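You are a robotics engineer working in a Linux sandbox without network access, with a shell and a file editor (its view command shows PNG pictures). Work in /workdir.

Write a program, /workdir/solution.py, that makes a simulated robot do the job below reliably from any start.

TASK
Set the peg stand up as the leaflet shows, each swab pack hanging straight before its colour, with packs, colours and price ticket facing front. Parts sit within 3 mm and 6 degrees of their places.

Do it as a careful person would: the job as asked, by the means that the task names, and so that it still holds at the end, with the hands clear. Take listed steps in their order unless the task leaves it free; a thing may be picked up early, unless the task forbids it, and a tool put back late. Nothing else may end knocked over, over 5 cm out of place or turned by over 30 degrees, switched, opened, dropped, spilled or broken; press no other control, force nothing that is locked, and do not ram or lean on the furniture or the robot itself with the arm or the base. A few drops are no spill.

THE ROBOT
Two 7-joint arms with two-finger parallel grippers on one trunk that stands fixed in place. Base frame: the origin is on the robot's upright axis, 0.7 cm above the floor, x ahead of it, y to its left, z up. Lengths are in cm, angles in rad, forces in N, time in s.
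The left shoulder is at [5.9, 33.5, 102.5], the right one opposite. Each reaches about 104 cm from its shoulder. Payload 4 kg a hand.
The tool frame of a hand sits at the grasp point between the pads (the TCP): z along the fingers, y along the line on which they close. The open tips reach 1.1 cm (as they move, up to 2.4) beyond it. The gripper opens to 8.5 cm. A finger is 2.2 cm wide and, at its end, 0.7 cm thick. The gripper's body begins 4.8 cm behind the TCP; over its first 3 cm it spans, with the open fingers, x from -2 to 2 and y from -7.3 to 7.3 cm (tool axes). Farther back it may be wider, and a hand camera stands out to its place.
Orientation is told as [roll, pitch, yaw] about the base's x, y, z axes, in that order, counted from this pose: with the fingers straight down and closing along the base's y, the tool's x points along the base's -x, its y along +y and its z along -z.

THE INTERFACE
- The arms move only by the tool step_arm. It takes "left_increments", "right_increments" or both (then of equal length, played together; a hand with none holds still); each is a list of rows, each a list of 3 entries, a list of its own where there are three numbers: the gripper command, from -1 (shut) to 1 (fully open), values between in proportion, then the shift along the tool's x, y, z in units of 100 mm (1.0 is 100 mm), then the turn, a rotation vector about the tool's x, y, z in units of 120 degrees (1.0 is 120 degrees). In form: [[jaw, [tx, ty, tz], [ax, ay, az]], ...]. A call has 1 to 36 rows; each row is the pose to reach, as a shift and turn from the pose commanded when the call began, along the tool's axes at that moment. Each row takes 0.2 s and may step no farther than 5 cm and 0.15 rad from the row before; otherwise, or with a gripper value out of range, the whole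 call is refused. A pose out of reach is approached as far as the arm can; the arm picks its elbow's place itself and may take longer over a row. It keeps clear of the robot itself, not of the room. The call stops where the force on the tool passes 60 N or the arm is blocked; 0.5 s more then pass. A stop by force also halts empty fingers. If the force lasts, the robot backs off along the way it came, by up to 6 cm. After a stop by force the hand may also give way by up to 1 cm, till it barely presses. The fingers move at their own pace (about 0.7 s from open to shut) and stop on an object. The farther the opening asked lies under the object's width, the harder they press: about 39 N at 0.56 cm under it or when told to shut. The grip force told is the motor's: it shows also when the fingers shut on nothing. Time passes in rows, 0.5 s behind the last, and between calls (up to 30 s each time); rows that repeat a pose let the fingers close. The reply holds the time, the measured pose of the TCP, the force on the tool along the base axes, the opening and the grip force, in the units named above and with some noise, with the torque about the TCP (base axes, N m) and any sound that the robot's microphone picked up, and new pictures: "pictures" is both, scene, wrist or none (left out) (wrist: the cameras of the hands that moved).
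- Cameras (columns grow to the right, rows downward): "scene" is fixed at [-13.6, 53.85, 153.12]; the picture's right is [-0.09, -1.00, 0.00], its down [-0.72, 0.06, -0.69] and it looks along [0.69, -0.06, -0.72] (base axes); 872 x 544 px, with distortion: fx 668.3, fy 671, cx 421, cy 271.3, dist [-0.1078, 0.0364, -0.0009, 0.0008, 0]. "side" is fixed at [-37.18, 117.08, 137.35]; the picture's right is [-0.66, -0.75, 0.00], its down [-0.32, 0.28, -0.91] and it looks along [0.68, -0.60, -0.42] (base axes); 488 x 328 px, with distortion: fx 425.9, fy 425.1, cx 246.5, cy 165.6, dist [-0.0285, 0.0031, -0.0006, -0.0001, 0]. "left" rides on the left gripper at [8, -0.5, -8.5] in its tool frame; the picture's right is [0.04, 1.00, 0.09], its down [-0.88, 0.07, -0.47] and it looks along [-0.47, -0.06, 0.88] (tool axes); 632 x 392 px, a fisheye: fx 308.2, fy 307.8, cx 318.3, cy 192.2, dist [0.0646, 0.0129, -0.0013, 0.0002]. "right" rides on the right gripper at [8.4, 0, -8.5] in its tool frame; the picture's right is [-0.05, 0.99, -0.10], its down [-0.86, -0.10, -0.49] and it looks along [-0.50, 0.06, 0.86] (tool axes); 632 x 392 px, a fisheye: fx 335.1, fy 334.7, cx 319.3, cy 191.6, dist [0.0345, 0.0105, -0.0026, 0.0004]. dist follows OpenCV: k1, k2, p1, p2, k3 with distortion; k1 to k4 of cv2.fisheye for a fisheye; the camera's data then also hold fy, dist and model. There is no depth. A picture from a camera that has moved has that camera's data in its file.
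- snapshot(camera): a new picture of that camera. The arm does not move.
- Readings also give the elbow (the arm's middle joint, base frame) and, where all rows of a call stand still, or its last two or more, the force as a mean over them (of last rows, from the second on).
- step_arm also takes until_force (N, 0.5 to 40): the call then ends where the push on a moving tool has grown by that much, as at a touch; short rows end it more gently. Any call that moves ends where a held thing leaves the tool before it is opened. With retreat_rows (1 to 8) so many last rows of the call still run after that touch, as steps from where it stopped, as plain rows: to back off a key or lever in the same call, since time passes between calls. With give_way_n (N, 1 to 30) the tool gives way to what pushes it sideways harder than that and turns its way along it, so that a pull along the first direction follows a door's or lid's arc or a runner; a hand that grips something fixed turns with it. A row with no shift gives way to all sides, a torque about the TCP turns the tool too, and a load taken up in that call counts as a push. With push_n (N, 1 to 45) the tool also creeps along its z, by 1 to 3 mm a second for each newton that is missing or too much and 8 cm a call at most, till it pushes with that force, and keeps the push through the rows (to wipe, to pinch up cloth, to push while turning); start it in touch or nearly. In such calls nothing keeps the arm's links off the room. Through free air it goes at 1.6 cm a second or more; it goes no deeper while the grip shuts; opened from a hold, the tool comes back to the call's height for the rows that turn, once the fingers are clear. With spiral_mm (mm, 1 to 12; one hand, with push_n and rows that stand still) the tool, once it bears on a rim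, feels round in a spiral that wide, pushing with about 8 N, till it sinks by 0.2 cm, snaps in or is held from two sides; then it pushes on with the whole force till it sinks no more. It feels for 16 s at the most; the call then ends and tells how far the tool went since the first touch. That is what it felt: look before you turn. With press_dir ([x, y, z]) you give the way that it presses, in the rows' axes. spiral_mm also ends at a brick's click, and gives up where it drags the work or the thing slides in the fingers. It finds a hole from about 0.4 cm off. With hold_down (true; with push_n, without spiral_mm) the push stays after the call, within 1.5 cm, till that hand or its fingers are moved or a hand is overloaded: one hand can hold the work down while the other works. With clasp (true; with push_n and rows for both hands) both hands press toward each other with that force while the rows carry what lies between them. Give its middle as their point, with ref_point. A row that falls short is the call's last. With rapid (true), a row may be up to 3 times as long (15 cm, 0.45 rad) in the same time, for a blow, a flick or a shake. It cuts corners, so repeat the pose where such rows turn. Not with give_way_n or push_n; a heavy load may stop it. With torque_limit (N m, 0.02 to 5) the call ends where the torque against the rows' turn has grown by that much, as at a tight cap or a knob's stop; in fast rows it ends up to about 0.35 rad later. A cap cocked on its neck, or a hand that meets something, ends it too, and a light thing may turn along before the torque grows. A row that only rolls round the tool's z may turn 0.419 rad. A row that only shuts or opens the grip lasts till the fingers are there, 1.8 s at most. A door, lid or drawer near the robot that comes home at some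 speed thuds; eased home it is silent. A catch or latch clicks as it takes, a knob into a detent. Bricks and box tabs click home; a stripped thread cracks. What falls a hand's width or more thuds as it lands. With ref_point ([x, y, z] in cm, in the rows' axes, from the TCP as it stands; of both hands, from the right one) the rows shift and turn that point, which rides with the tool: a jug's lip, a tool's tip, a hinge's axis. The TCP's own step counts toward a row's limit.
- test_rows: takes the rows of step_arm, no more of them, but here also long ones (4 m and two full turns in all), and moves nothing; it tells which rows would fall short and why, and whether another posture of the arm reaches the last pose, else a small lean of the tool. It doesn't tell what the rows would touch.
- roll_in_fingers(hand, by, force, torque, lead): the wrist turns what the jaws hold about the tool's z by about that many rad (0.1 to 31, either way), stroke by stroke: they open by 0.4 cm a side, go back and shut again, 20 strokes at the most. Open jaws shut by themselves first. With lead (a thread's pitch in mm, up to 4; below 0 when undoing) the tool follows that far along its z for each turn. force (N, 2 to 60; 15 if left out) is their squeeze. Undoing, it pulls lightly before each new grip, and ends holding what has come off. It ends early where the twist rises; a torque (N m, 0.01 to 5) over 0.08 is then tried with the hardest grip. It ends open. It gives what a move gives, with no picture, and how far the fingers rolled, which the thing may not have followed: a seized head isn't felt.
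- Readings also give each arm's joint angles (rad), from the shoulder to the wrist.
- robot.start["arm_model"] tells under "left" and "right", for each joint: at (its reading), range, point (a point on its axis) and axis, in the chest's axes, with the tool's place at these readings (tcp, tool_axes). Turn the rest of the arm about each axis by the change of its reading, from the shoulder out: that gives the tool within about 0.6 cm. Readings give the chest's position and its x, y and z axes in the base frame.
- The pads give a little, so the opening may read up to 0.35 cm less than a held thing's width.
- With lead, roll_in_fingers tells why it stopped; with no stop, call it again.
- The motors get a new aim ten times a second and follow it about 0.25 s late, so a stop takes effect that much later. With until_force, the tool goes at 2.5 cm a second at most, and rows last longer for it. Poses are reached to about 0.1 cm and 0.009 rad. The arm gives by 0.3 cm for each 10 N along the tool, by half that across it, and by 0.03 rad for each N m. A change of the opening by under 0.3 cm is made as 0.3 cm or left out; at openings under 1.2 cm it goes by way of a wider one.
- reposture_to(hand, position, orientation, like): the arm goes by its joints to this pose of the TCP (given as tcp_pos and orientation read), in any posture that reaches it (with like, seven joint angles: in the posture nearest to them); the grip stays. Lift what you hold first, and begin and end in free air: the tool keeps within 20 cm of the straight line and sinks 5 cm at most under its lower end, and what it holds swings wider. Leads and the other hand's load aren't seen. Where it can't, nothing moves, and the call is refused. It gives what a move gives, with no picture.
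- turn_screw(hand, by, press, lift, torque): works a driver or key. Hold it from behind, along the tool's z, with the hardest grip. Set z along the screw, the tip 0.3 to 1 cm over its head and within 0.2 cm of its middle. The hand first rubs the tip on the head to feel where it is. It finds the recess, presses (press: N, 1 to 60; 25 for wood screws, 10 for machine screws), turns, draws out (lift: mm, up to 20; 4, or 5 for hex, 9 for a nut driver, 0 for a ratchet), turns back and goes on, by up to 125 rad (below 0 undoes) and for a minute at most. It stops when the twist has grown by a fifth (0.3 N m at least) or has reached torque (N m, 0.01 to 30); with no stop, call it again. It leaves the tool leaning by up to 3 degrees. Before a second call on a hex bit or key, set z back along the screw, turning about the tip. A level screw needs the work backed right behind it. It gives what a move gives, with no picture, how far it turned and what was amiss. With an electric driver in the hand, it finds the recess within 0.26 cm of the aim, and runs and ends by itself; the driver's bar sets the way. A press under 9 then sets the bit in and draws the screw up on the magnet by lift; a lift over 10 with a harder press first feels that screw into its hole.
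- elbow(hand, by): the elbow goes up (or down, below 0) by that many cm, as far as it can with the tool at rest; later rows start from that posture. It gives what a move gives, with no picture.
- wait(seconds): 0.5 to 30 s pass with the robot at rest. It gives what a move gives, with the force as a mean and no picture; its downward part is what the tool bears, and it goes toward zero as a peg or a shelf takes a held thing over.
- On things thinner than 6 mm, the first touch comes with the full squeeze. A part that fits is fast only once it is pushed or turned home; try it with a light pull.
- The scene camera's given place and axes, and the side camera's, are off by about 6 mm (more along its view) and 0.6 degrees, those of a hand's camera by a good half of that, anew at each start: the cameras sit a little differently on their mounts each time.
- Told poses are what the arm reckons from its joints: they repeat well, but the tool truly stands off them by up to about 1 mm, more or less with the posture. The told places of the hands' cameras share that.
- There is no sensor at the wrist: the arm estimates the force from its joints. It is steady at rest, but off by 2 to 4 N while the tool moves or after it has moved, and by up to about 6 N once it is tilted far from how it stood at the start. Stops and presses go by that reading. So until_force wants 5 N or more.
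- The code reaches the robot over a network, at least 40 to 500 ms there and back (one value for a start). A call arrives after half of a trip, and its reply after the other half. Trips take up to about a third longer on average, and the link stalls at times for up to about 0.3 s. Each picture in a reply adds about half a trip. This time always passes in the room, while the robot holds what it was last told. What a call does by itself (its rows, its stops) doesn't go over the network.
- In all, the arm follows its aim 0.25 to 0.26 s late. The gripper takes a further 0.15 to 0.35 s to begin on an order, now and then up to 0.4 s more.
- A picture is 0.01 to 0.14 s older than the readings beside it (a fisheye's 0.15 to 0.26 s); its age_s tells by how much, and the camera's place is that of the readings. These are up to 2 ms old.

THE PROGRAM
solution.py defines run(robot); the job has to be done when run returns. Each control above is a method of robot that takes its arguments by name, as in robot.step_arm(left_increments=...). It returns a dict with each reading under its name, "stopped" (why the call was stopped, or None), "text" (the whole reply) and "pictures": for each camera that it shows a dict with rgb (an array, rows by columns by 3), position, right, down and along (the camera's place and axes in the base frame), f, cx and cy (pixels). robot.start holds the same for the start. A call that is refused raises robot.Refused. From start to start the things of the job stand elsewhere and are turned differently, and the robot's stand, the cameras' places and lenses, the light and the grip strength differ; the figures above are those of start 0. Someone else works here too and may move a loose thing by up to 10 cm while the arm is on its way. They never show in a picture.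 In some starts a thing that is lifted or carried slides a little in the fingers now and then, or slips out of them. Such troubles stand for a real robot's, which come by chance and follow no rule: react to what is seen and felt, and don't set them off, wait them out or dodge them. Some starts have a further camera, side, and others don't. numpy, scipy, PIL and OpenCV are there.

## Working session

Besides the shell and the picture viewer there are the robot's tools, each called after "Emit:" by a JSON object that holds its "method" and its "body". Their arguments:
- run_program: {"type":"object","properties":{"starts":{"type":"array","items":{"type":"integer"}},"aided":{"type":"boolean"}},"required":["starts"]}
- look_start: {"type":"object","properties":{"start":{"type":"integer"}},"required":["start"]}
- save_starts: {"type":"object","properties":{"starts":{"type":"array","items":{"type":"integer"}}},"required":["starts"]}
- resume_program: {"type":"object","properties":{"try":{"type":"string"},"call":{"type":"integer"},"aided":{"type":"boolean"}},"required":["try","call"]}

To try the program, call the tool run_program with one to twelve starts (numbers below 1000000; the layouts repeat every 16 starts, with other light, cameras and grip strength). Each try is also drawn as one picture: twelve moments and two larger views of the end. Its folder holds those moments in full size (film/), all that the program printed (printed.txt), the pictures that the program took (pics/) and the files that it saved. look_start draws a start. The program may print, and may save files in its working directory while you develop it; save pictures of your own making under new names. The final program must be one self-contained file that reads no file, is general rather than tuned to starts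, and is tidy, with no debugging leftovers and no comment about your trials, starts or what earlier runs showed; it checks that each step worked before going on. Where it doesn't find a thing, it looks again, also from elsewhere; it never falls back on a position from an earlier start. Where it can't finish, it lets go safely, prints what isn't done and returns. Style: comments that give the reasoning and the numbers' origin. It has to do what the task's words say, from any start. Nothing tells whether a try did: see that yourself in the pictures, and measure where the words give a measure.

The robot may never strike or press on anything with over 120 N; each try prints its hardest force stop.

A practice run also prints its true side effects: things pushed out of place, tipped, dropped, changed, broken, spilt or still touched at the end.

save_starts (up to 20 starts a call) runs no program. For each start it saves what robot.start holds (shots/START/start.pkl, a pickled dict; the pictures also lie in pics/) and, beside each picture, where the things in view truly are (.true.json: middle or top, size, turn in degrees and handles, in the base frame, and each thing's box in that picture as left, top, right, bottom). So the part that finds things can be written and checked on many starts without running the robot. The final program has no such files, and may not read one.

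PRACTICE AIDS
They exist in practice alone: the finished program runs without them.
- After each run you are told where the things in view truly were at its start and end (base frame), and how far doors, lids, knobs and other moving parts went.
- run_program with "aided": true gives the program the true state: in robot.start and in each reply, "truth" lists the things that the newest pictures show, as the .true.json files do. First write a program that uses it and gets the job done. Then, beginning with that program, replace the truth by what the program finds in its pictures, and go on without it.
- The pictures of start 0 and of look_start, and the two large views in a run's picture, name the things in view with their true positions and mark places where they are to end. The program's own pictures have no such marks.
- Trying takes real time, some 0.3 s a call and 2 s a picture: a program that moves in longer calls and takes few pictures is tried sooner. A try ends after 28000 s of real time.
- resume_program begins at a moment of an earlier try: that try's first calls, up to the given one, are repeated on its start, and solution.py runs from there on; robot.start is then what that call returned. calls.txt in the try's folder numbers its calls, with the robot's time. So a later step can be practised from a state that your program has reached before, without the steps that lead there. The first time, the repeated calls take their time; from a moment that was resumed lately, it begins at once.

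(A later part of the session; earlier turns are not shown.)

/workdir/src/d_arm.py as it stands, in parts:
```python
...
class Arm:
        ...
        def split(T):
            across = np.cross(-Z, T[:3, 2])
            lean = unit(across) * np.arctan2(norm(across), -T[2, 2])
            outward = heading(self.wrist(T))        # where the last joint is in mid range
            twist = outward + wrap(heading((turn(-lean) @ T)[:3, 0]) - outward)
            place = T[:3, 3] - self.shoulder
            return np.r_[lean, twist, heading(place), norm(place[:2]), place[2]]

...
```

```bash
cd /workdir && ls -R src tmp | head -80 && cat src/a_geom.py
```

```text
src:
a_geom.py
c_vision.py
d_arm.py
x1.py
x2.py
x_base.py

tmp:
a.jpg
a.png
b.jpg
cal4.npy
g0.png
g1.png
g2.png
g3.png
lib.py
m1.py
m2.py
m3.py
meas.py
mont.py
t1.py
tr.py
truth.py
import itertools

import cv2
import numpy as np
from scipy import ndimage
from scipy.spatial.transform import Rotation

# ---------------------------------------------------------------- geometry
# Poses are 4 x 4 matrices, lengths are in cm and angles in rad.

X, Y, Z = np.eye(3)
inv = np.linalg.inv
norm = np.linalg.norm


def unit(v):
    return v / (norm(v, axis=-1, keepdims=True) + 1e-12)


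def pose(place=(0, 0, 0), axes=np.eye(3)):
    T = np.eye(4)
    T[:3, :3], T[:3, 3] = axes, place
    return T


def shift(x=0.0, y=0.0, z=0.0):
    return pose((x, y, z))


def turn(vector, about=(0, 0, 0)):
    """The turn by a rotation vector about a point."""
    R = cv2.Rodrigues(np.array(vector, float))[0]
    return pose(about - R @ about, R)


def nudge(v):
    """The pose of six numbers: a shift and a rotation vector."""
    return pose(v[:3]) @ turn(v[3:6])


def rotvec(T):
    return Rotation.from_matrix(T[:3, :3]).as_rotvec()


def apply(T, points):
    return np.asarray(points, float) @ T[:3, :3].T + T[:3, 3]


def heading(v):
    return np.arctan2(v[1], v[0])


def level(angle):
    """The level unit vector with this heading."""
    return np.array([np.cos(angle), np.sin(angle), 0.0])


def wrap(angle):
    return (angle + np.pi) % (2 * np.pi) - np.pi


def frame(place, z, x):
    """The pose with this z axis and its x axis as near as can be to x."""
    z = unit(np.asarray(z, float))
    x = unit(x - z * (z @ x))
    return pose(place, np.c_[x, np.cross(z, x), z])


def between(A, B, step, angle):
    """Poses on the straight way from A (left out) to B, at most step and angle apart."""
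    way, spin = B[:3, 3] - A[:3, 3], rotvec(inv(A) @ B)
    n = int(max(norm(way) / step, norm(spin) / angle)) + 1
    return [pose(way * k / n) @ A @ turn(spin * k / n) for k in range(1, n + 1)]


class Boxes:
    """A set of oriented boxes: the poses of their middles, and their half sizes."""

    def __init__(self, poses, halves):
        self.poses, self.halves = np.reshape(poses, (-1, 4, 4)), np.reshape(halves, (-1, 3))

    @staticmethod
    def spanning(*spans):
        """Each span is (x from, x to, y from, y to, z from, z to)."""
        spans = np.reshape(spans, (-1, 3, 2))
        return Boxes([pose(m) for m in spans.mean(2)], np.ptp(spans, axis=2) / 2)

    def __add__(self, other):
        return Boxes(np.r_[self.poses, other.poses], np.r_[self.halves, other.halves])

    def at(self, T):
        return Boxes(T @ self.poses, self.halves)

    def grown(self, by):
        return Boxes(self.poses, self.halves + by)

    def corners(self):
        signs = np.array(list(itertools.product((-1, 1), repeat=3)))
        return np.concatenate([apply(T, signs * h) for T, h in zip(self.poses, self.halves)])

    def gap(self, other):
        """The least room between two sets, by separating axes; below 0 where they overlap."""
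        if not len(self.poses) or not len(other.poses):
            return np.inf
        a, b = np.broadcast_arrays(self.poses[:, None, :3, :3].swapaxes(2, 3),
                                   other.poses[None, :, :3, :3].swapaxes(2, 3))
        crossed = np.cross(a[:, :, :, None], b[:, :, None]).reshape(*a.shape[:2], 9, 3)
        # The small addend gives parallel edges, which have no cross product, a valid axis.
        axes = np.concatenate([a, b, unit(crossed + 1e-6)], axis=2)
        apart = other.poses[None, :, :3, 3] - self.poses[:, None, :3, 3]
        room = (abs(axes @ apart[..., None])[..., 0]
                - (abs(axes @ a.swapaxes(2, 3)) * self.halves[:, None, None]).sum(3)
                - (abs(axes @ b.swapaxes(2, 3)) * other.halves[None, :, None]).sum(3))
        return room.max(2).min()

    def hide(self, points, eye):
        """Which points have a box between them and the eye."""
        axes, middles = self.poses[:, :3, :3], self.poses[:, None, :3, 3]
        start, way = (points - middles) @ axes, (eye - points) @ axes + 1e-12
        ends = np.stack([(s * self.halves[:, None] - start) / way for s in (-1, 1)])
        enter, leave = ends.min(0).max(2), ends.max(0).min(2)
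        return (np.maximum(enter, 0) < np.minimum(leave, 1)).any(0)


NO_BOXES = Boxes([], [])


class Failed(Exception):
    """A step did not work; the text says what was seen or felt."""
```

```bash
cd /workdir && cat src/c_vision.py src/d_arm.py
```

```text
# ---------------------------------------------------------------- pictures


def sample(image, pixels, outside=0.0, mode=cv2.INTER_LINEAR):
    """The image's values at these pixels (..., 2)."""
    flat = pixels.reshape(len(pixels), -1, 2).astype(np.float32)
    values = cv2.remap(image, flat, None, mode, borderValue=(outside,) * 4)
    return values.reshape(pixels.shape[:-1] + image.shape[2:])


class View:
    """A picture with its lens and the camera's pose; a hand's picture also has the tool's."""

    def __init__(self, picture, mount=np.eye(4), tool=None, opening=None):
        self.rgb = cv2.GaussianBlur(np.asarray(picture["rgb"], np.float32), (0, 0), 0.7)
        left, _, right = np.linalg.svd(np.c_[picture["right"], picture["down"], picture["along"]])
        self.told = pose(picture["position"], left @ right)
        self.camera = self.told @ mount
        self.focal = np.array([picture["f"], picture.get("fy", picture["f"])])
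        self.centre = np.array([picture["cx"], picture["cy"]])
        self.dist = np.array(picture.get("dist", np.zeros(5)))
        self.fisheye = picture.get("model") == "fisheye"
        self.tool, self.opening = tool, opening
        self.fingers = NO_BOXES if tool is None else finger_boxes(opening).at(tool)

    def lens(self, points):
        """The pixels of points that are given in the camera's frame."""
        x, y, z = np.moveaxis(points, -1, 0)
        k = self.dist
        if self.fisheye:
            r = np.hypot(x, y) + 1e-9
            t = np.minimum(np.arctan2(r, z), 1.5)
            gain = t * (1 + t * t * (k[0] + t * t * (k[1] + t * t * (k[2] + t * t * k[3])))) / r
            flat = x * gain, y * gain
        else:
            x, y = x / np.maximum(z, 1), y / np.maximum(z, 1)
            r2 = np.minimum(x * x + y * y, 1.5)     # the polynomial holds only over the picture
            gain = 1 + r2 * (k[0] + r2 * (k[1] + r2 * k[4])) + 2 * (k[2] * y + k[3] * x)
            flat = x * gain + k[3] * r2, y * gain + k[2] * r2
        return np.stack(flat, -1) * self.focal + self.centre

    def pixels(self, points):
        return self.lens(apply(inv(self.camera), points))

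    def shows(self, pixels, border=3):
        size = np.array(self.rgb.shape[1::-1])
        return ((pixels > border) & (pixels < size - 1 - border)).all(-1)


def plane(T, xs, ys):
    """The points of a grid in T's x-y plane, as rows (y) by columns (x)."""
    x, y = np.meshgrid(xs, ys)
    return apply(T, np.stack([x, y, 0 * x], -1))


def tints(rgb):
    """Logarithms of red over green and of green over blue: shade and exposure drop out."""
    logs = np.log(rgb + 6)
    return logs[..., :2] - logs[..., 1:]


def rough_boards(views, shoulder, heights):
    """Likely poses of the board, best first: a dark red foot amid pale wood on a green bench.

    Each picture is laid flat at each height and correlated with that pattern of tints, which a
    colour cast doesn't change. The pictures agree only at the true height.
    """
    cell = 1.5
    grid = np.arange(-110, 110, cell)
    x, y = abs(np.array(np.meshgrid(np.arange(-28, 29) * cell, np.arange(-12, 13) * cell)))
    wood, foot = (x < 35.5) & (y < 13.5), (x < 10.6) & (y < 5.8)
    pattern = np.float32([(-0.25, 0.15), (0.18, 0.40), (0.50, 0.20)])[wood * 1 + foot]
    pattern -= pattern.mean((0, 1))
    found = []
    for z in heights:
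        flat = pose((*shoulder[:2], z))
        layers = []
        for view in views:
            pixels = view.pixels(plane(flat, grid, grid))
            tint = tints(cv2.blur(view.rgb, (5, 5)))
            layers.append(sample((tint - np.median(tint, (0, 1))).clip(-0.7, 0.7), pixels))
        merged = np.mean(layers, 0)
        for yaw in np.radians(np.arange(0, 180, 3)):
            turned = sample(merged, (plane(turn(yaw * Z), grid, grid)[..., :2] - grid[0]) / cell)
            score = cv2.matchTemplate(turned, pattern, cv2.TM_CCORR)
            _, best, _, (col, row) = cv2.minMaxLoc(score)
            T = flat @ turn(yaw * Z) @ shift(grid[col + 28], grid[row + 12])
            # The pattern is the same both ways round; the stand's front is toward the robot.
            found.append((best, T if apply(inv(T), shoulder)[1] < 0 else T @ turn(np.pi * Z)))
    return [T for _, T in sorted(found, key=lambda f: -f[0])]


# ---------------------------------------------------------------- the arm

FULL_OPENING = 8.5
ROW_STEP, ROW_ANGLE, MOST_ROWS = 3.5, 0.14, 36      # a row may go 5 cm and 0.15 rad


def tip_reach(opening):
    """How far the tips stand beyond the TCP: they swing on links, 1.1 cm open, 2.4 cm shut."""
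    return np.sqrt(5.75 ** 2 - (opening / 2 - 0.55) ** 2) - 3.3


def finger_boxes(opening):
    """Both fingers in the tool frame: the tip, its thicker root and the knuckle behind it."""
    y, z = opening / 2, tip_reach(opening)
    return Boxes.spanning(*[(-x, x, side * y0, side * y1, z0, z1) for side in (-1, 1)
                            for x, y0, y1, z0, z1 in ((1.1, y, y + 0.8, z - 1.2, z),
                                                      (1.1, y, y + 1.5, z - 3.8, z - 1.2),
                                                      (1.9, y, y + 3.2, z - 7.0, z - 3.8))])


def hand_boxes(opening):
    """The fingers, the gripper's body, the wrist with its fittings, and the camera."""
    return finger_boxes(opening) + Boxes.spanning(
        (-2, 2, -7.3, 7.3, -10, -4.8), (-3.9, 3.9, -4.5, 4.5, -15, -7.0),
        (-6.6, -3.9, -2.5, 2.5, -15, -9.5), (-4.8, 8.8, -4.8, 4.8, -20, -14),
        (-4.8, 4.8, -4.8, 4.8, -34, -20), (4.0, 11.2, -2.4, 2.4, -14, -7.2))


class Arm:
    """The left arm, which does the whole job, and its last readings."""

    def __init__(self, robot):
        self.robot, self.jaw = robot, 1.0
        self.note(robot.start)
        model = robot.start["arm_model"]["left"]
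        points = np.array(model["point"] + [model["tcp"]]) + robot.start["chest position"]
        self.shoulder = np.r_[points[0, :2], points[1, 2]]
        self.upper, self.fore, self.hand = (norm(points[i + 2] - points[i]) for i in (1, 3, 5))
        self.limits = np.array(model["range"])

    def note(self, reply):
        spin = Rotation.from_euler("xyz", reply["left_orientation"]).as_matrix()
        self.tool = pose(reply["left_tcp_pos"], spin @ np.diag([-1.0, 1, -1]))
        self.opening = reply["left_width"]
        self.force = np.array(reply["left_contact_force"])
        self.joints = np.array(reply["left_joint angles"])
        self.stopped = reply["stopped"]

    # -- what the arm can reach

    def wrist(self, T):
        """The wrist's place, from the shoulder, with the tool at T."""
        return T[:3, 3] - self.hand * T[:3, 2] - self.shoulder

    def posture(self, T, like=None):
        """The handiest joint angles for T and their strain; None and infinity if out of reach.

        The arm is taken as ball joint, hinge, ball joint (true to about 1 cm), with turns about
        z and y by turns. The third joint is free, so its values are tried one by one.
        """
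        w = self.wrist(T)
        bend = (w @ w - self.upper ** 2 - self.fore ** 2) / (2 * self.upper * self.fore)
        if abs(bend) > 0.97:
            return None, np.inf
        q3 = np.linspace(-1.5, 1.5, 31)
        q4 = np.full_like(q3, np.arccos(bend))
        out, aside = self.fore * np.sin(q4) * (np.cos(q3), np.sin(q3))
        ahead = np.sqrt(np.maximum(w[0] ** 2 + w[1] ** 2 - aside ** 2, 0))
        q2 = np.arctan2(ahead, w[2]) - np.arctan2(out, self.upper + self.fore * bend)
        q1 = np.arctan2(aside, ahead) - heading(w)
        forearm = (Rotation.from_euler("ZY", np.c_[-q1, q2])
                   * Rotation.from_euler("ZY", np.c_[q3, q4]))
        M = forearm.inv().as_matrix() @ T[:3, :3]
        q5, q7 = np.arctan2(M[:, 1, 2], M[:, 0, 2]), np.arctan2(-M[:, 2, 1], M[:, 2, 0])
        q6 = np.arccos(M[:, 2, 2].clip(-1, 1))
        q = np.r_[np.c_[q1, q2, q3, q4, q5, q6, q7],
                  np.c_[q1, q2, q3, q4, wrap(q5 + np.pi), -q6, wrap(q7 + np.pi)]]
        strain = np.where(np.tile(ahead, 2) > 3, self.strain(q), np.inf)
        best = np.argmin(strain if like is None else strain + 2 * ((q - like) ** 2).sum(1))
        return (q[best], strain[best]) if np.isfinite(strain[best]) else (None, np.inf)

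    def strain(self, q):
        """Low with the elbow up, the forearm unrolled and every joint far from its ends."""
        spare = np.minimum(q - self.limits[:, 0], self.limits[:, 1] - q)
        near_end = (np.maximum(0.5 - spare, 0) ** 2).sum(-1)
        strain = q[..., 2] ** 2 + 0.5 * q[..., 4] ** 2 + 0.03 * q[..., 6] ** 2 + 12 * near_end
        return np.where(spare.min(-1) > 0.03, strain, np.inf)

    def within_reach(self, T):
        """T, shifted level as far as needed for an elbow that is neither straight nor folded."""
        w = self.wrist(T)
        least, most = (np.sqrt(max(d ** 2 - w[2] ** 2, 15 ** 2))
                       for d in (26.5, self.upper + self.fore - 1.5))
        out = norm(w[:2])
        return pose(level(heading(w)) * (np.clip(out, least, most) - out)) @ T

    # -- moving

    def play(self, poses, **options):
        """Run through the poses, one a row; False if something stopped the arm.

        Rows count from the measured pose, so a standing error of the servos is taken out.
        """
        for first in range(0, len(poses), MOST_ROWS):
            steps = [inv(self.tool) @ T for T in poses[first:first + MOST_ROWS]]
            rows = [[self.jaw, (S[:3, 3] / 10).tolist(), (rotvec(S) / np.radians(120)).tolist()]
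                    for S in steps]
            self.note(self.robot.step_arm(left_increments=rows, **options))
            if self.stopped:
                return False
        return True

    def line(self, *goals, step=ROW_STEP, angle=ROW_ANGLE, **options):
        """Go straight from goal to goal."""
        legs = zip((self.tool,) + goals, goals)
        return self.play([T for A, B in legs for T in between(A, B, step, angle)], **options)

    def is_at(self, T, distance=0.6, angle=0.04):
        return norm(T[:3, 3] - self.tool[:3, 3]) < distance and norm(rotvec(inv(T) @ self.tool)) < angle

    def grip(self, opening):
        self.jaw = float(np.clip(2 * opening / FULL_OPENING - 1, -1, 1))
        self.play([self.tool] * 2)

    def swing(self, A, B):
        """Poses from A to B round the shoulder, turning the way that the last joint allows."""
        def split(T):
            across = np.cross(-Z, T[:3, 2])
            lean = unit(across) * np.arctan2(norm(across), -T[2, 2])
            outward = heading(self.wrist(T))        # where the last joint is in mid range
            twist = outward + wrap(heading((turn(-lean) @ T)[:3, 0]) - outward)
            place = T[:3, 3] - self.shoulder
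            return np.r_[lean, twist, heading(place), norm(place[:2]), place[2]]

        a, b = split(A), split(B)
        d = b - a
        length = norm([d[4] * max(a[5], b[5]), d[5], d[6]])
        n = int(max(length / 3, (norm(d[:3]) + abs(d[3])) / ROW_ANGLE)) + 1
        return [pose(self.shoulder + v[5] * level(v[4]) + v[6] * Z) @ turn(v[:3])
                @ frame((0, 0, 0), -Z, level(v[3])) for v in np.linspace(a, b, n + 1)[1:]]

    def reposture(self, T, joints):
        """Go to T by the joints, ending near these angles; False if that is refused."""
        spin = Rotation.from_matrix(T[:3, :3] @ np.diag([-1.0, 1, -1])).as_euler("xyz")
        try:
            self.note(self.robot.reposture_to(hand="left", position=T[:3, 3].tolist(),
                                              orientation=spin.tolist(), like=joints.tolist()))
        except self.robot.Refused:
            return False
        return self.is_at(T)

    def cross_over(self, goal, height):
        """Rise to this height and go over the goal, in a posture fit for going down to it."""
        def raised(T):
            return shift(z=max(height - T[2, 3], 0)) @ T

        start, over = raised(self.tool), self.within_reach(raised(goal))
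        wanted = self.posture(over, like=self.posture(goal)[0])[0]
        if wanted is None:
            return False
        way = between(self.tool, start, 3, ROW_ANGLE) + self.swing(start, over)
        if not self.line(*[self.within_reach(T) for T in way], step=4.5, angle=0.145):
            return False
        # Left to itself the arm drifts toward its joints' ends; set it right while in free air.
        if not self.is_at(over) or abs(self.joints - wanted).max() > 0.7:
            self.reposture(over, wanted)
        return self.is_at(over)
```

```bash
cd /workdir && cat src/x2.py tmp/tr.py tmp/mont.py tmp/meas.py; ls runs
```

```text
import pickle
np.set_printoptions(precision=3,suppress=True,linewidth=200)
def hand_pose(place,side,lean):
    s=level(np.radians(side)); a=np.radians(lean)
    return frame(place,-Z*np.cos(a)+s*np.sin(a),s)
def run(robot):
    a=Arm(robot); log=[]; truth={}
    B=rough_boards([View(p) for p in robot.start['pictures'].values()],a.shoulder,np.arange(66,82,2.))[0]
    def snap(tag):
        d=robot.snapshot(camera='left')
        for t in d['truth']: truth[(t['name'],tuple(np.round(np.array(t['centre']))))]=t
        log.append(dict(tag=tag,pic=d['pictures']['left'],tool=a.tool,p=a.tool[:3,3],R=a.tool[:3,:3],w=a.opening,B=B,truth=d['truth'],q=a.joints))
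    def view(tag,T):
        ok=a.cross_over(T,B[2,3]+25)
        T=a.within_reach(T)
        if ok: a.line(T,T,T)
        print(tag,ok,a.tool[:3,3]-T[:3,3],rotvec(a.tool@inv(T)),a.joints,a.force)
        snap(tag)
    try:
        for i,(p,s,l) in enumerate([((0,-2,28),90,15),((24,-2,27),90,15),((8,0,25),0,0),((-8,0,25),180,0),((-36,-8,26),180,10),((-28,-6,28),90,15),((-28,12,27),90,-5),
              ((0,6,20),90,-20),((-2,0,9),90,10),((4,0,8),0,-15),((0,0,10),0,25),((0,0,10),180,25),((-4,0,8),180,-15)]):
            view('s%d'%i,B@hand_pose(p,s,l))
        for t in list(truth.values()):
            c=np.array(t['centre']); top=t['foot_top_z'][1]; out=np.degrees(heading(c-a.shoulder))
            if t['name']=='peg hook':
                for s in (-60,60):
                    view('hook',hand_pose(np.r_[c[:2],top+12]+0*level(np.radians(out+s)),out+s,0) if abs(apply(inv(B),c)[1]-9)>21 or apply(inv(B),c)[0]>-2 else hand_pose(np.r_[c[:2],top+19],out+s,5))
            if t['name']=='blue swab pack':
                view('pack',pose(np.r_[c[:2],top+4])@pose((0,0,0),B[:3,:3])@hand_pose((0,-3,0),90,15))
        a.grip(0.); snap('shut'); a.grip(2.); snap('w2'); a.grip(4.4); snap('w4')
    finally: pickle.dump(log,open('log.pkl','wb'))
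import json,glob,numpy as np,sys
sys.path.insert(0,'/workdir/tmp')
def things(s):
    T={}
    for k in range(s%16,48,16):
        for f in glob.glob(f'/workdir/shots/{k}/pics/*.true.json'):
            for t in json.load(open(f))['things']: T[(t['name'],tuple(np.round(np.array(t['centre'])/1.5)) if t['name']=='peg hook' else 0)]=t
    return list(T.values())
def board(s):
    T=things(s); f=[t for t in T if t['name']=='stand foot'][0]; b=[t for t in T if t['name']=='peg stand board'][0]
    return np.r_[f['centre'][:2],f['foot_top_z'][0]],f['yaw'],b['size'][0]/74
np.set_printoptions(precision=3,suppress=True,linewidth=170)
import sys,pickle,cv2,numpy as np
# mont.py log.pkl out cols scale idx...
L=pickle.load(open(sys.argv[1],'rb')); cols=int(sys.argv[3]); sc=float(sys.argv[4]); idx=[int(a) for a in sys.argv[5:]] or range(len(L))
ims=[]
for i in idx:
    im=np.ascontiguousarray(L[i]['pic']['rgb'][:,:,::-1]); im=cv2.resize(im,(int(632*sc),int(392*sc)),interpolation=cv2.INTER_CUBIC)
    cv2.putText(im,f"{i} {L[i]['tag']}",(5,18),0,.6,(0,255,255),2); ims.append(im)
while len(ims)%cols: ims.append(ims[0]*0)
cv2.imwrite(sys.argv[2],np.vstack([np.hstack(ims[i:i+cols]) for i in range(0,len(ims),cols)]))
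import numpy as np, cv2, pickle
from scipy.spatial.transform import Rotation as Rot
from scipy.optimize import least_squares
def rv(v): return cv2.Rodrigues(np.asarray(v,float))[0]
def pose(p=(0,0,0),R=np.eye(3)):
    T=np.eye(4);T[:3,:3]=R;T[:3,3]=p;return T
def p6(x): return pose(x[:3],rv(x[3:6]))
def ap(T,P): return P@T[:3,:3].T+T[:3,3]
inv=np.linalg.inv
class View:
    def __init__(s,e):
        p=e['pic']; s.p=p; s.rgb=p['rgb']; s.img=cv2.GaussianBlur(s.rgb.astype(np.float32),(0,0),.6)
        u,_,v=np.linalg.svd(np.c_[p['right'],p['down'],p['along']]); s.told=pose(p['position'],u@v); s.tool=pose(e['p'],e['R']); s.w=e['w']
    def cam(s,m): return s.told@p6(m)
    def proj(s,P,m):
        Q=ap(inv(s.cam(m)),P); r=np.hypot(Q[...,0],Q[...,1])+1e-9; t=np.arctan2(r,Q[...,2]); k=s.p['dist']
        d=t*(1+k[0]*t**2+k[1]*t**4+k[2]*t**6+k[3]*t**8)/r
        return np.stack([s.p['cx']+s.p['f']*d*Q[...,0],s.p['cy']+s.p['fy']*d*Q[...,1]],-1)
    def ray(s,px,m):
        px=np.asarray(px,float); x=(px[...,0]-s.p['cx'])/s.p['f']; y=(px[...,1]-s.p['cy'])/s.p['fy']; d=np.hypot(x,y)+1e-9; t=d.copy(); k=s.p['dist']
        for i in range(20): t=d/(1+k[0]*t**2+k[1]*t**4+k[2]*t**6+k[3]*t**8)
        return np.stack([x/d*np.sin(t),y/d*np.sin(t),np.cos(t)],-1)@s.cam(m)[:3,:3].T
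    def samp(s,px,img=None):
        sh=px.shape[:-1]; q=px.reshape(sh[0],-1,2).astype(np.float32)
        return cv2.remap(s.img if img is None else img,q[...,0],q[...,1],cv2.INTER_CUBIC).reshape(*sh,3)
    def free(s,px):
        u,v=px[...,0],px[...,1]
        return (u>5)&(u<626)&(v>5)&(v<386)&~((v>262)&(((u<195)&(u>135-(v-262)*1.2))|((u>415)&(u<465+(v-262)*1.4))))
    def ortho(s,m,T,xr,yr,k):
        X,Y=np.meshgrid(np.arange(xr[0],xr[1],1/k),np.arange(yr[1],yr[0],-1/k))
        return s.samp(s.proj(ap(T,np.stack([X,Y,0*X],-1)),m),s.rgb)
def rect(x0,x1,y0,y1,z):
    c=[(x0,y0,z),(x1,y0,z),(x1,y1,z),(x0,y1,z)]; return [(c[i],c[(i+1)%4]) for i in range(4)]
def fit(fn,x0,views,reach=(8,5,3,2,2),n=14,prior=None,thr=3):
    x=np.array(x0,float); u=(np.arange(n)+1)/(n+1)
    def pts(x,i):
        S,m=fn(x,i); S=np.array(S,float); return (S[:,:1]+(S[:,1:]-S[:,:1])*u[None,:,None]).reshape(-1,3),np.repeat(S[:,1]-S[:,0],n,0),m
    for r in reach:
        obs=[]
        for i,v in enumerate(views):
            P,D,m=pts(x,i); a=v.proj(P,m); t=v.proj(P+D*1e-3,m)-a; t/=np.linalg.norm(t,axis=1)[:,None]; nn=t[:,::-1]*[1,-1]
            o=np.arange(-r-.5,r+.51,.25)
            pr=sum(v.samp(a[:,None]+nn[:,None]*o[None,:,None]+t[:,None]*k) for k in(-1,0,1))/3
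            g=np.linalg.norm(pr[:,4:]-pr[:,:-4],axis=2); o=o[2:-2]; j=g.argmax(1); ok=v.free(a)&(j>0)&(j<len(o)-1)&(g.max(1)>thr)
            j=j.clip(1,len(o)-2); k=np.arange(len(j)); d=o[j]+.125*(g[k,j-1]-g[k,j+1])/(g[k,j-1]-2*g[k,j]+g[k,j+1]-1e-9)
            obs.append((ok,(a+nn*d[:,None])[ok],nn[ok]))
        def res(x):
            out=[]
            for i,(v,(ok,q,nn)) in enumerate(zip(views,obs)):
                P,D,m=pts(x,i); out.append(((v.proj(P[ok],m)-q)*nn).sum(1))
            if prior is not None: out.append((x-x0)/prior*.3)
            return np.concatenate(out)
        s=least_squares(res,x,loss='cauchy',f_scale=max(.4,r/6)); x=s.x
    print('n',len(s.fun),'med',np.median(abs(s.fun)).round(3)); return x
def draw(v,S,m,box=None,k=4):
    im=cv2.resize(v.rgb[:,:,::-1],None,fx=k,fy=k,interpolation=cv2.INTER_CUBIC); im=(255*(im/255.)**.7).astype(np.uint8); A=[]
    for a,b in np.array(S,float):
        q=(v.proj(np.linspace(a,b,20),m)+.5)*k-.5; A.append(q); cv2.polylines(im,[np.int32(q*16)],False,(0,255,0),1,cv2.LINE_AA,4)
    if box:
        c=np.vstack(A); c=((c.min(0)+c.max(0))/2); return cv2.getRectSubPix(im,box,tuple(np.round(c)))
    return im
np.set_printoptions(precision=3,suppress=True,linewidth=160)
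002_start15
004_start4
005_start0
005_start1
005_start10
005_start11
005_start13
005_start14
005_start2
005_start3
005_start5
005_start6
005_start7
005_start8
```

```bash
cd /workdir && python tmp/mont.py runs/005_start1/log.pkl tmp/a.jpg 4 0.75 0 1 2 3 4 5 6 7 8 9 10 11 && python tmp/mont.py runs/005_start1/log.pkl tmp/b.jpg 4 0.75 12 13 14 15 16 17 18 19 20 21 22; python - <<'E'
import pickle
L=pickle.load(open('runs/005_start1/log.pkl','rb'))
for t in L[0]['truth']: print(t)
for t in L[5]['truth']: print(t)
print({k:v for k,v in L[0]['pic'].items() if k!='rgb'})
E
```

```text
{'name': 'back panel', 'centre': [39.8, 78.0, 82.1], 'size': [18.5, 0.8, 18.5], 'yaw': 133.0, 'tilt': 0, 'foot_top_z': [72.9, 91.4]}
{'name': 'peg hook', 'centre': [37.6, 53.8, 74.7], 'size': [1.9, 6.7, 3.7], 'yaw': -165.0, 'tilt': 0, 'foot_top_z': [72.9, 76.6]}
{'name': 'blue swab pack', 'centre': [58.3, 34.7, 78.3], 'size': [5.5, 1.6, 10.9], 'yaw': -48.0, 'tilt': 0, 'foot_top_z': [72.9, 83.8]}
{'name': 'peg hook', 'centre': [24.1, 74.8, 74.7], 'size': [1.9, 6.7, 3.7], 'yaw': 154.0, 'tilt': 0, 'foot_top_z': [72.9, 76.6]}
{'name': 'green swab pack', 'centre': [71.2, 31.2, 78.3], 'size': [5.5, 1.6, 10.9], 'yaw': -48.0, 'tilt': 0, 'foot_top_z': [72.9, 83.8]}
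{'name': 'peg hook', 'centre': [31.6, 57.4, 74.7], 'size': [1.9, 6.7, 3.7], 'yaw': -35.0, 'tilt': 0, 'foot_top_z': [72.9, 76.6]}
{'name': 'orange swab pack', 'centre': [69.2, 44.4, 78.3], 'size': [5.5, 1.6, 10.9], 'yaw': -48.0, 'tilt': 0, 'foot_top_z': [72.9, 83.8]}
{'name': 'price ticket', 'centre': [37.2, 73.2, 74.8], 'size': [11.7, 0.3, 3.9], 'yaw': 132.0, 'tilt': 0, 'foot_top_z': [72.9, 76.8]}
{'name': 'stand foot', 'centre': [52.0, 53.8, 74.1], 'size': [21.4, 11.7, 2.5], 'yaw': -48.0, 'tilt': 0, 'foot_top_z': [72.9, 75.4]}
{'name': 'peg stand board', 'centre': [52.0, 53.8, 73.7], 'size': [72.0, 27.3, 3.4], 'yaw': -48.0, 'tilt': 0, 'foot_top_z': [72.0, 75.4]}
{'name': 'peg stand leaflet', 'centre': [86.2, 63.3, 85.3], 'size': [42.0, 19.3, 26.5], 'yaw': -56.0, 'tilt': 0, 'foot_top_z': [72.0, 98.5]}
{'name': 'back panel', 'centre': [39.8, 78.0, 82.1], 'size': [18.5, 0.8, 18.5], 'yaw': 133.0, 'tilt': 0, 'foot_top_z': [72.9, 91.4]}
{'name': 'peg hook', 'centre': [37.6, 53.8, 74.7], 'size': [1.9, 6.7, 3.7], 'yaw': -165.0, 'tilt': 0, 'foot_top_z': [72.9, 76.6]}
{'name': 'blue swab pack', 'centre': [58.3, 34.7, 78.3], 'size': [5.5, 1.6, 10.9], 'yaw': -48.0, 'tilt': 0, 'foot_top_z': [72.9, 83.8]}
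{'name': 'peg hook', 'centre': [24.1, 74.8, 74.7], 'size': [1.9, 6.7, 3.7], 'yaw': 154.0, 'tilt': 0, 'foot_top_z': [72.9, 76.6]}
{'name': 'green swab pack', 'centre': [71.2, 31.2, 78.3], 'size': [5.5, 1.6, 10.9], 'yaw': -48.0, 'tilt': 0, 'foot_top_z': [72.9, 83.8]}
{'name': 'peg hook', 'centre': [31.6, 57.4, 74.7], 'size': [1.9, 6.7, 3.7], 'yaw': -35.0, 'tilt': 0, 'foot_top_z': [72.9, 76.6]}
{'name': 'orange swab pack', 'centre': [69.2, 44.4, 78.3], 'size': [5.5, 1.6, 10.9], 'yaw': -48.0, 'tilt': 0, 'foot_top_z': [72.9, 83.8]}
{'name': 'price ticket', 'centre': [37.2, 73.2, 74.8], 'size': [11.7, 0.3, 3.9], 'yaw': 132.0, 'tilt': 0, 'foot_top_z': [72.9, 76.8]}
{'name': 'stand foot', 'centre': [52.0, 53.8, 74.1], 'size': [21.4, 11.7, 2.5], 'yaw': -48.0, 'tilt': 0, 'foot_top_z': [72.9, 75.4]}
{'name': 'peg stand board', 'centre': [52.0, 53.8, 73.7], 'size': [72.0, 27.3, 3.4], 'yaw': -48.0, 'tilt': 0, 'foot_top_z': [72.0, 75.4]}
{'position': array([ 53.17,  56.  , 111.89]), 'right': array([ 0.6688, -0.7419, -0.0476]), 'down': array([-0.7208, -0.6628,  0.2029]), 'along': array([-0.1821, -0.1014, -0.978 ]), 'f': 312.1, 'cx': 309.6, 'cy': 200.0, 'fy': 311.8, 'dist': array([ 0.0482, -0.0012,  0.0014,  0.0002]), 'model': 'fisheye', 'age_s': 0.197}
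```

View /workdir/tmp/a.jpg

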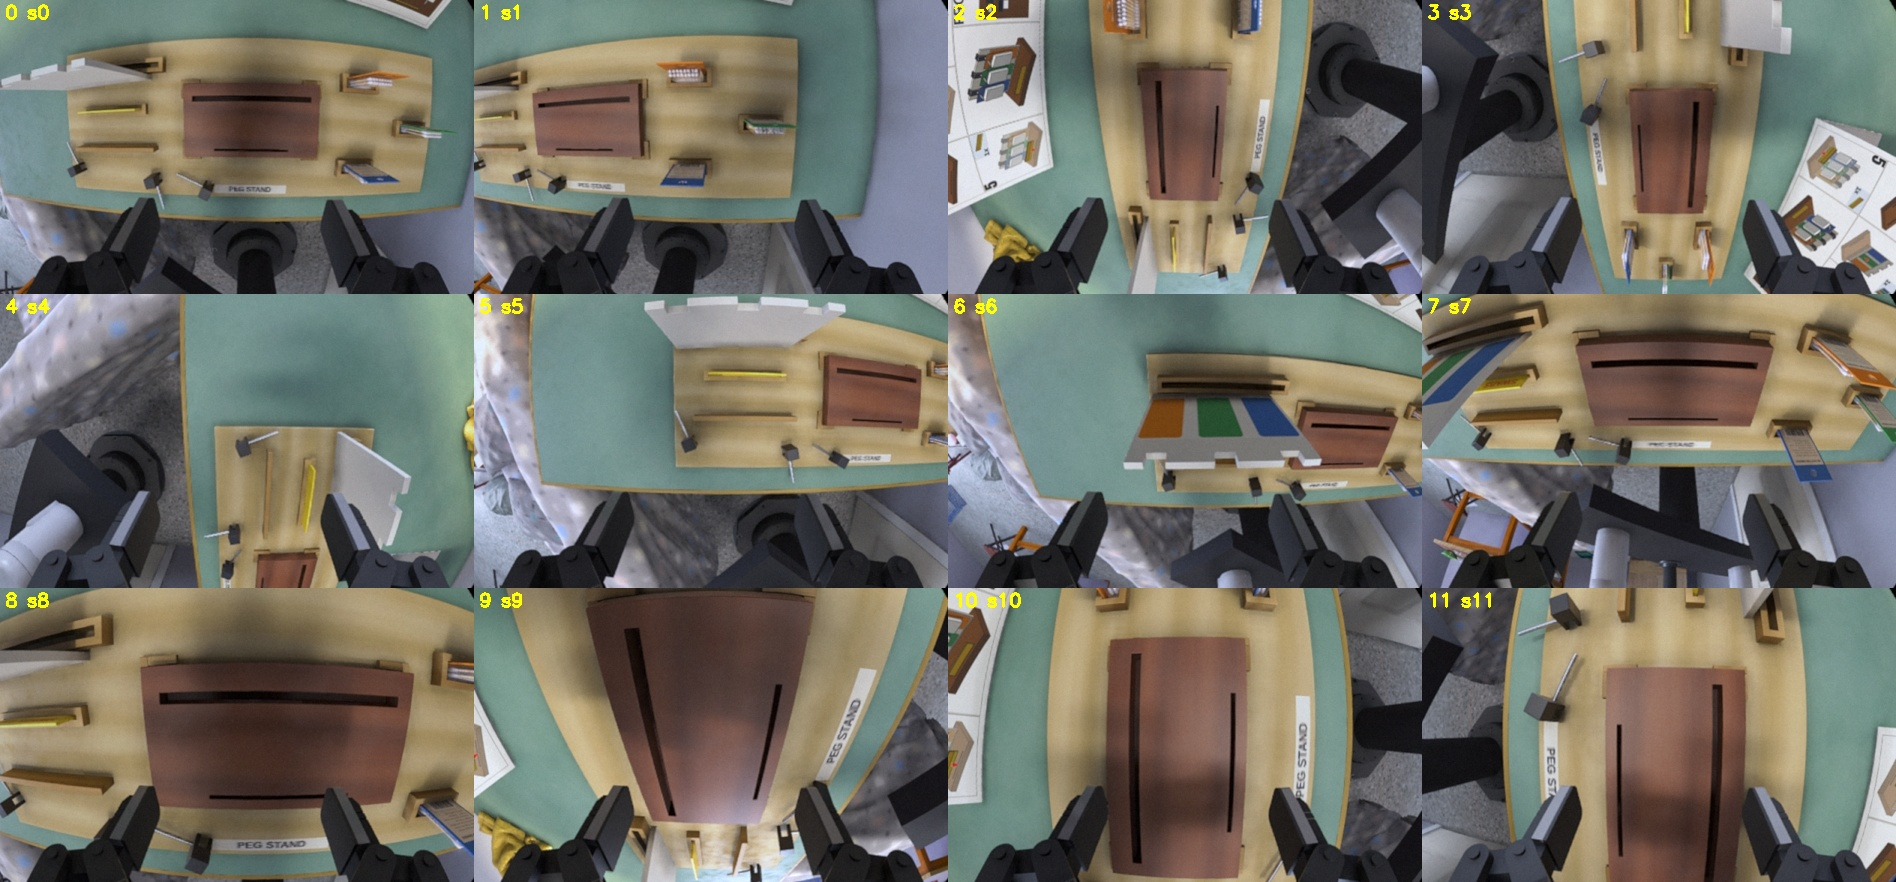

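View /workdir/tmp/b.jpg

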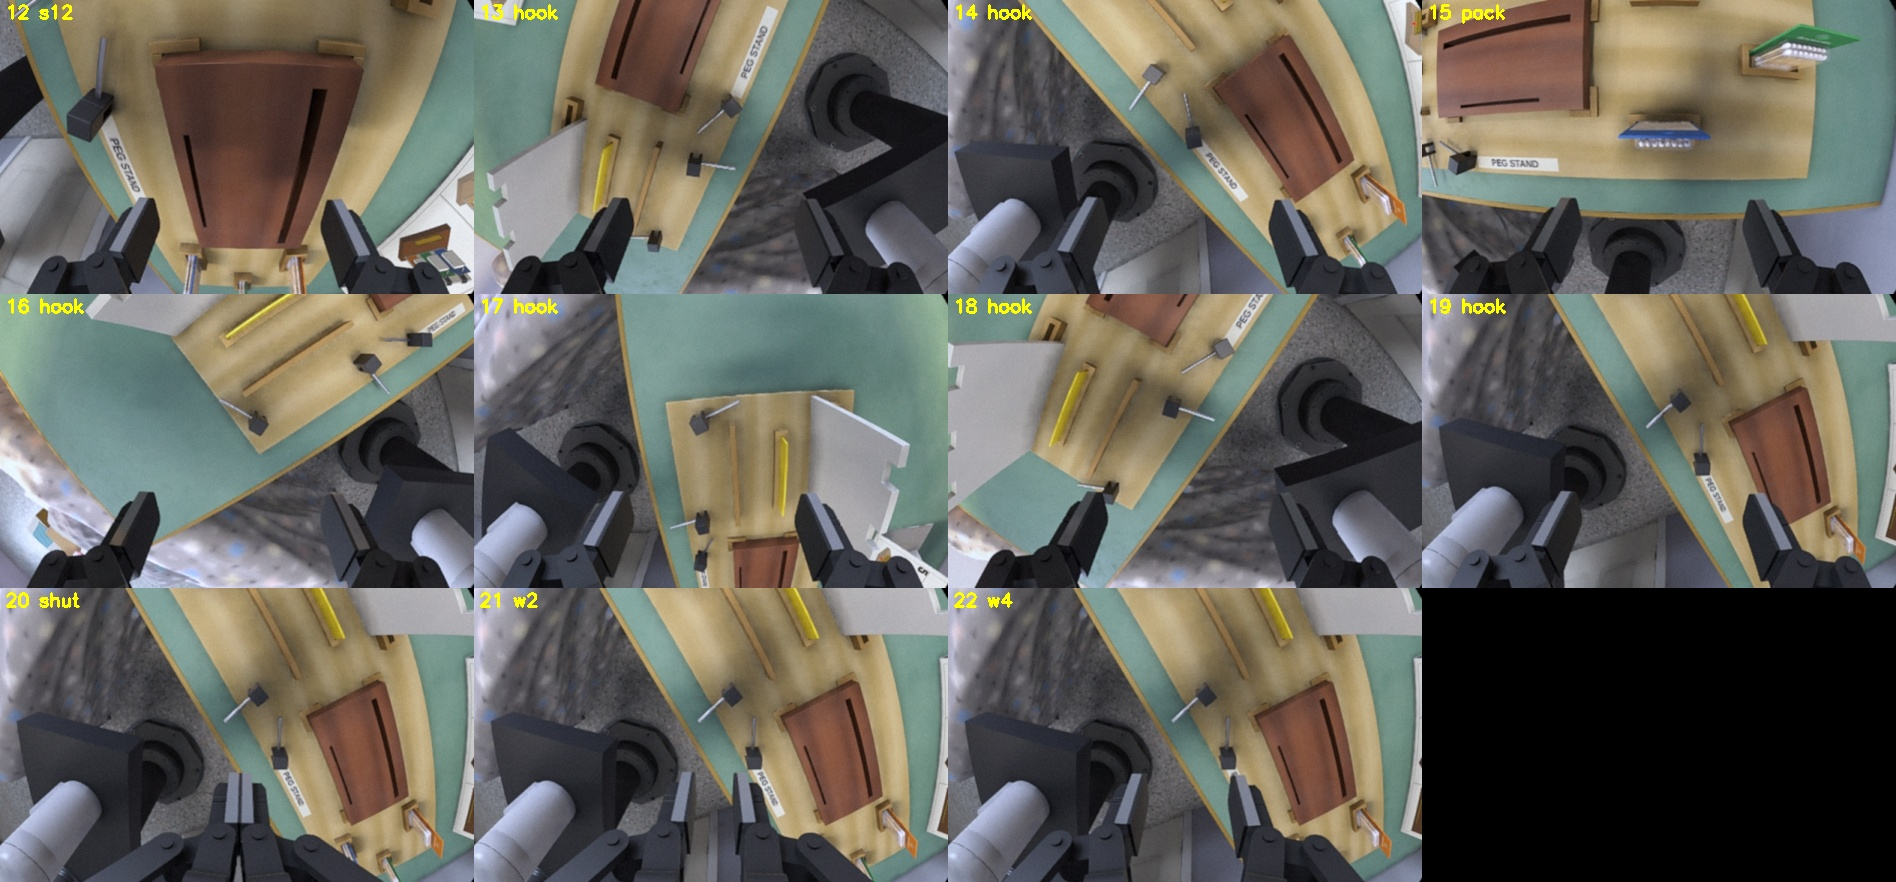

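View /workdir/start0/pics/000_scene.png

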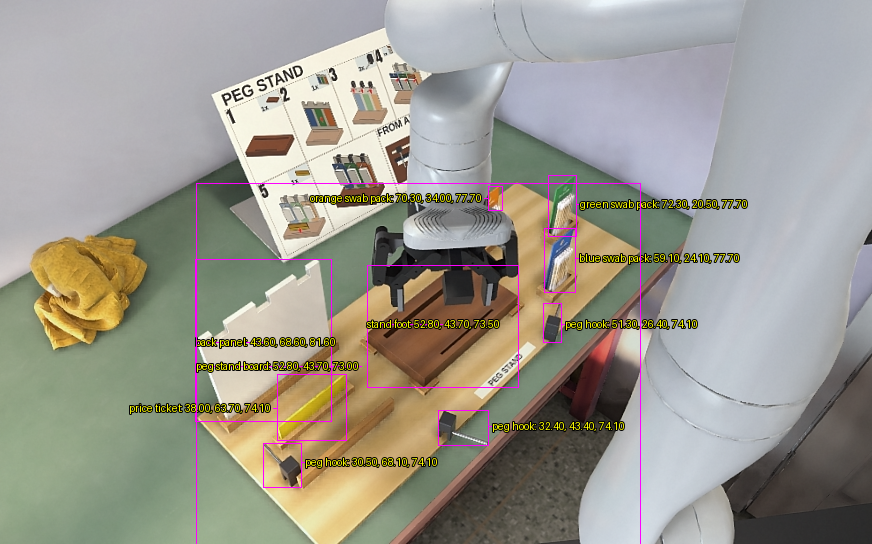

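```bash
cd /workdir && cat > tmp/across.py <<'E'
import sys,pickle,cv2,numpy as np,glob
# across.py 'glob' tag out [nth]
ims=[]
for f in sorted(glob.glob(sys.argv[1])):
    L=pickle.load(open(f,'rb')); e=[e for e in L if e['tag']==sys.argv[2]]
    if not e: continue
    im=np.ascontiguousarray(e[int(sys.argv[4]) if len(sys.argv)>4 else 0]['pic']['rgb'][:,:,::-1]); im=cv2.resize(im,None,fx=.75,fy=.75,interpolation=cv2.INTER_AREA)
    cv2.putText(im,f.split('/')[-2],(5,18),0,.6,(0,255,255),2); ims.append(im)
while len(ims)%4: ims.append(ims[0]*0)
cv2.imwrite(sys.argv[3],np.vstack([np.hstack(ims[i:i+4]) for i in range(0,len(ims),4)]))
E
python tmp/across.py 'runs/005_*/log.pkl' s0 tmp/a.jpg; python tmp/across.py 'runs/005_*/log.pkl' s6 tmp/b.jpg
```

```text
(no output)
```

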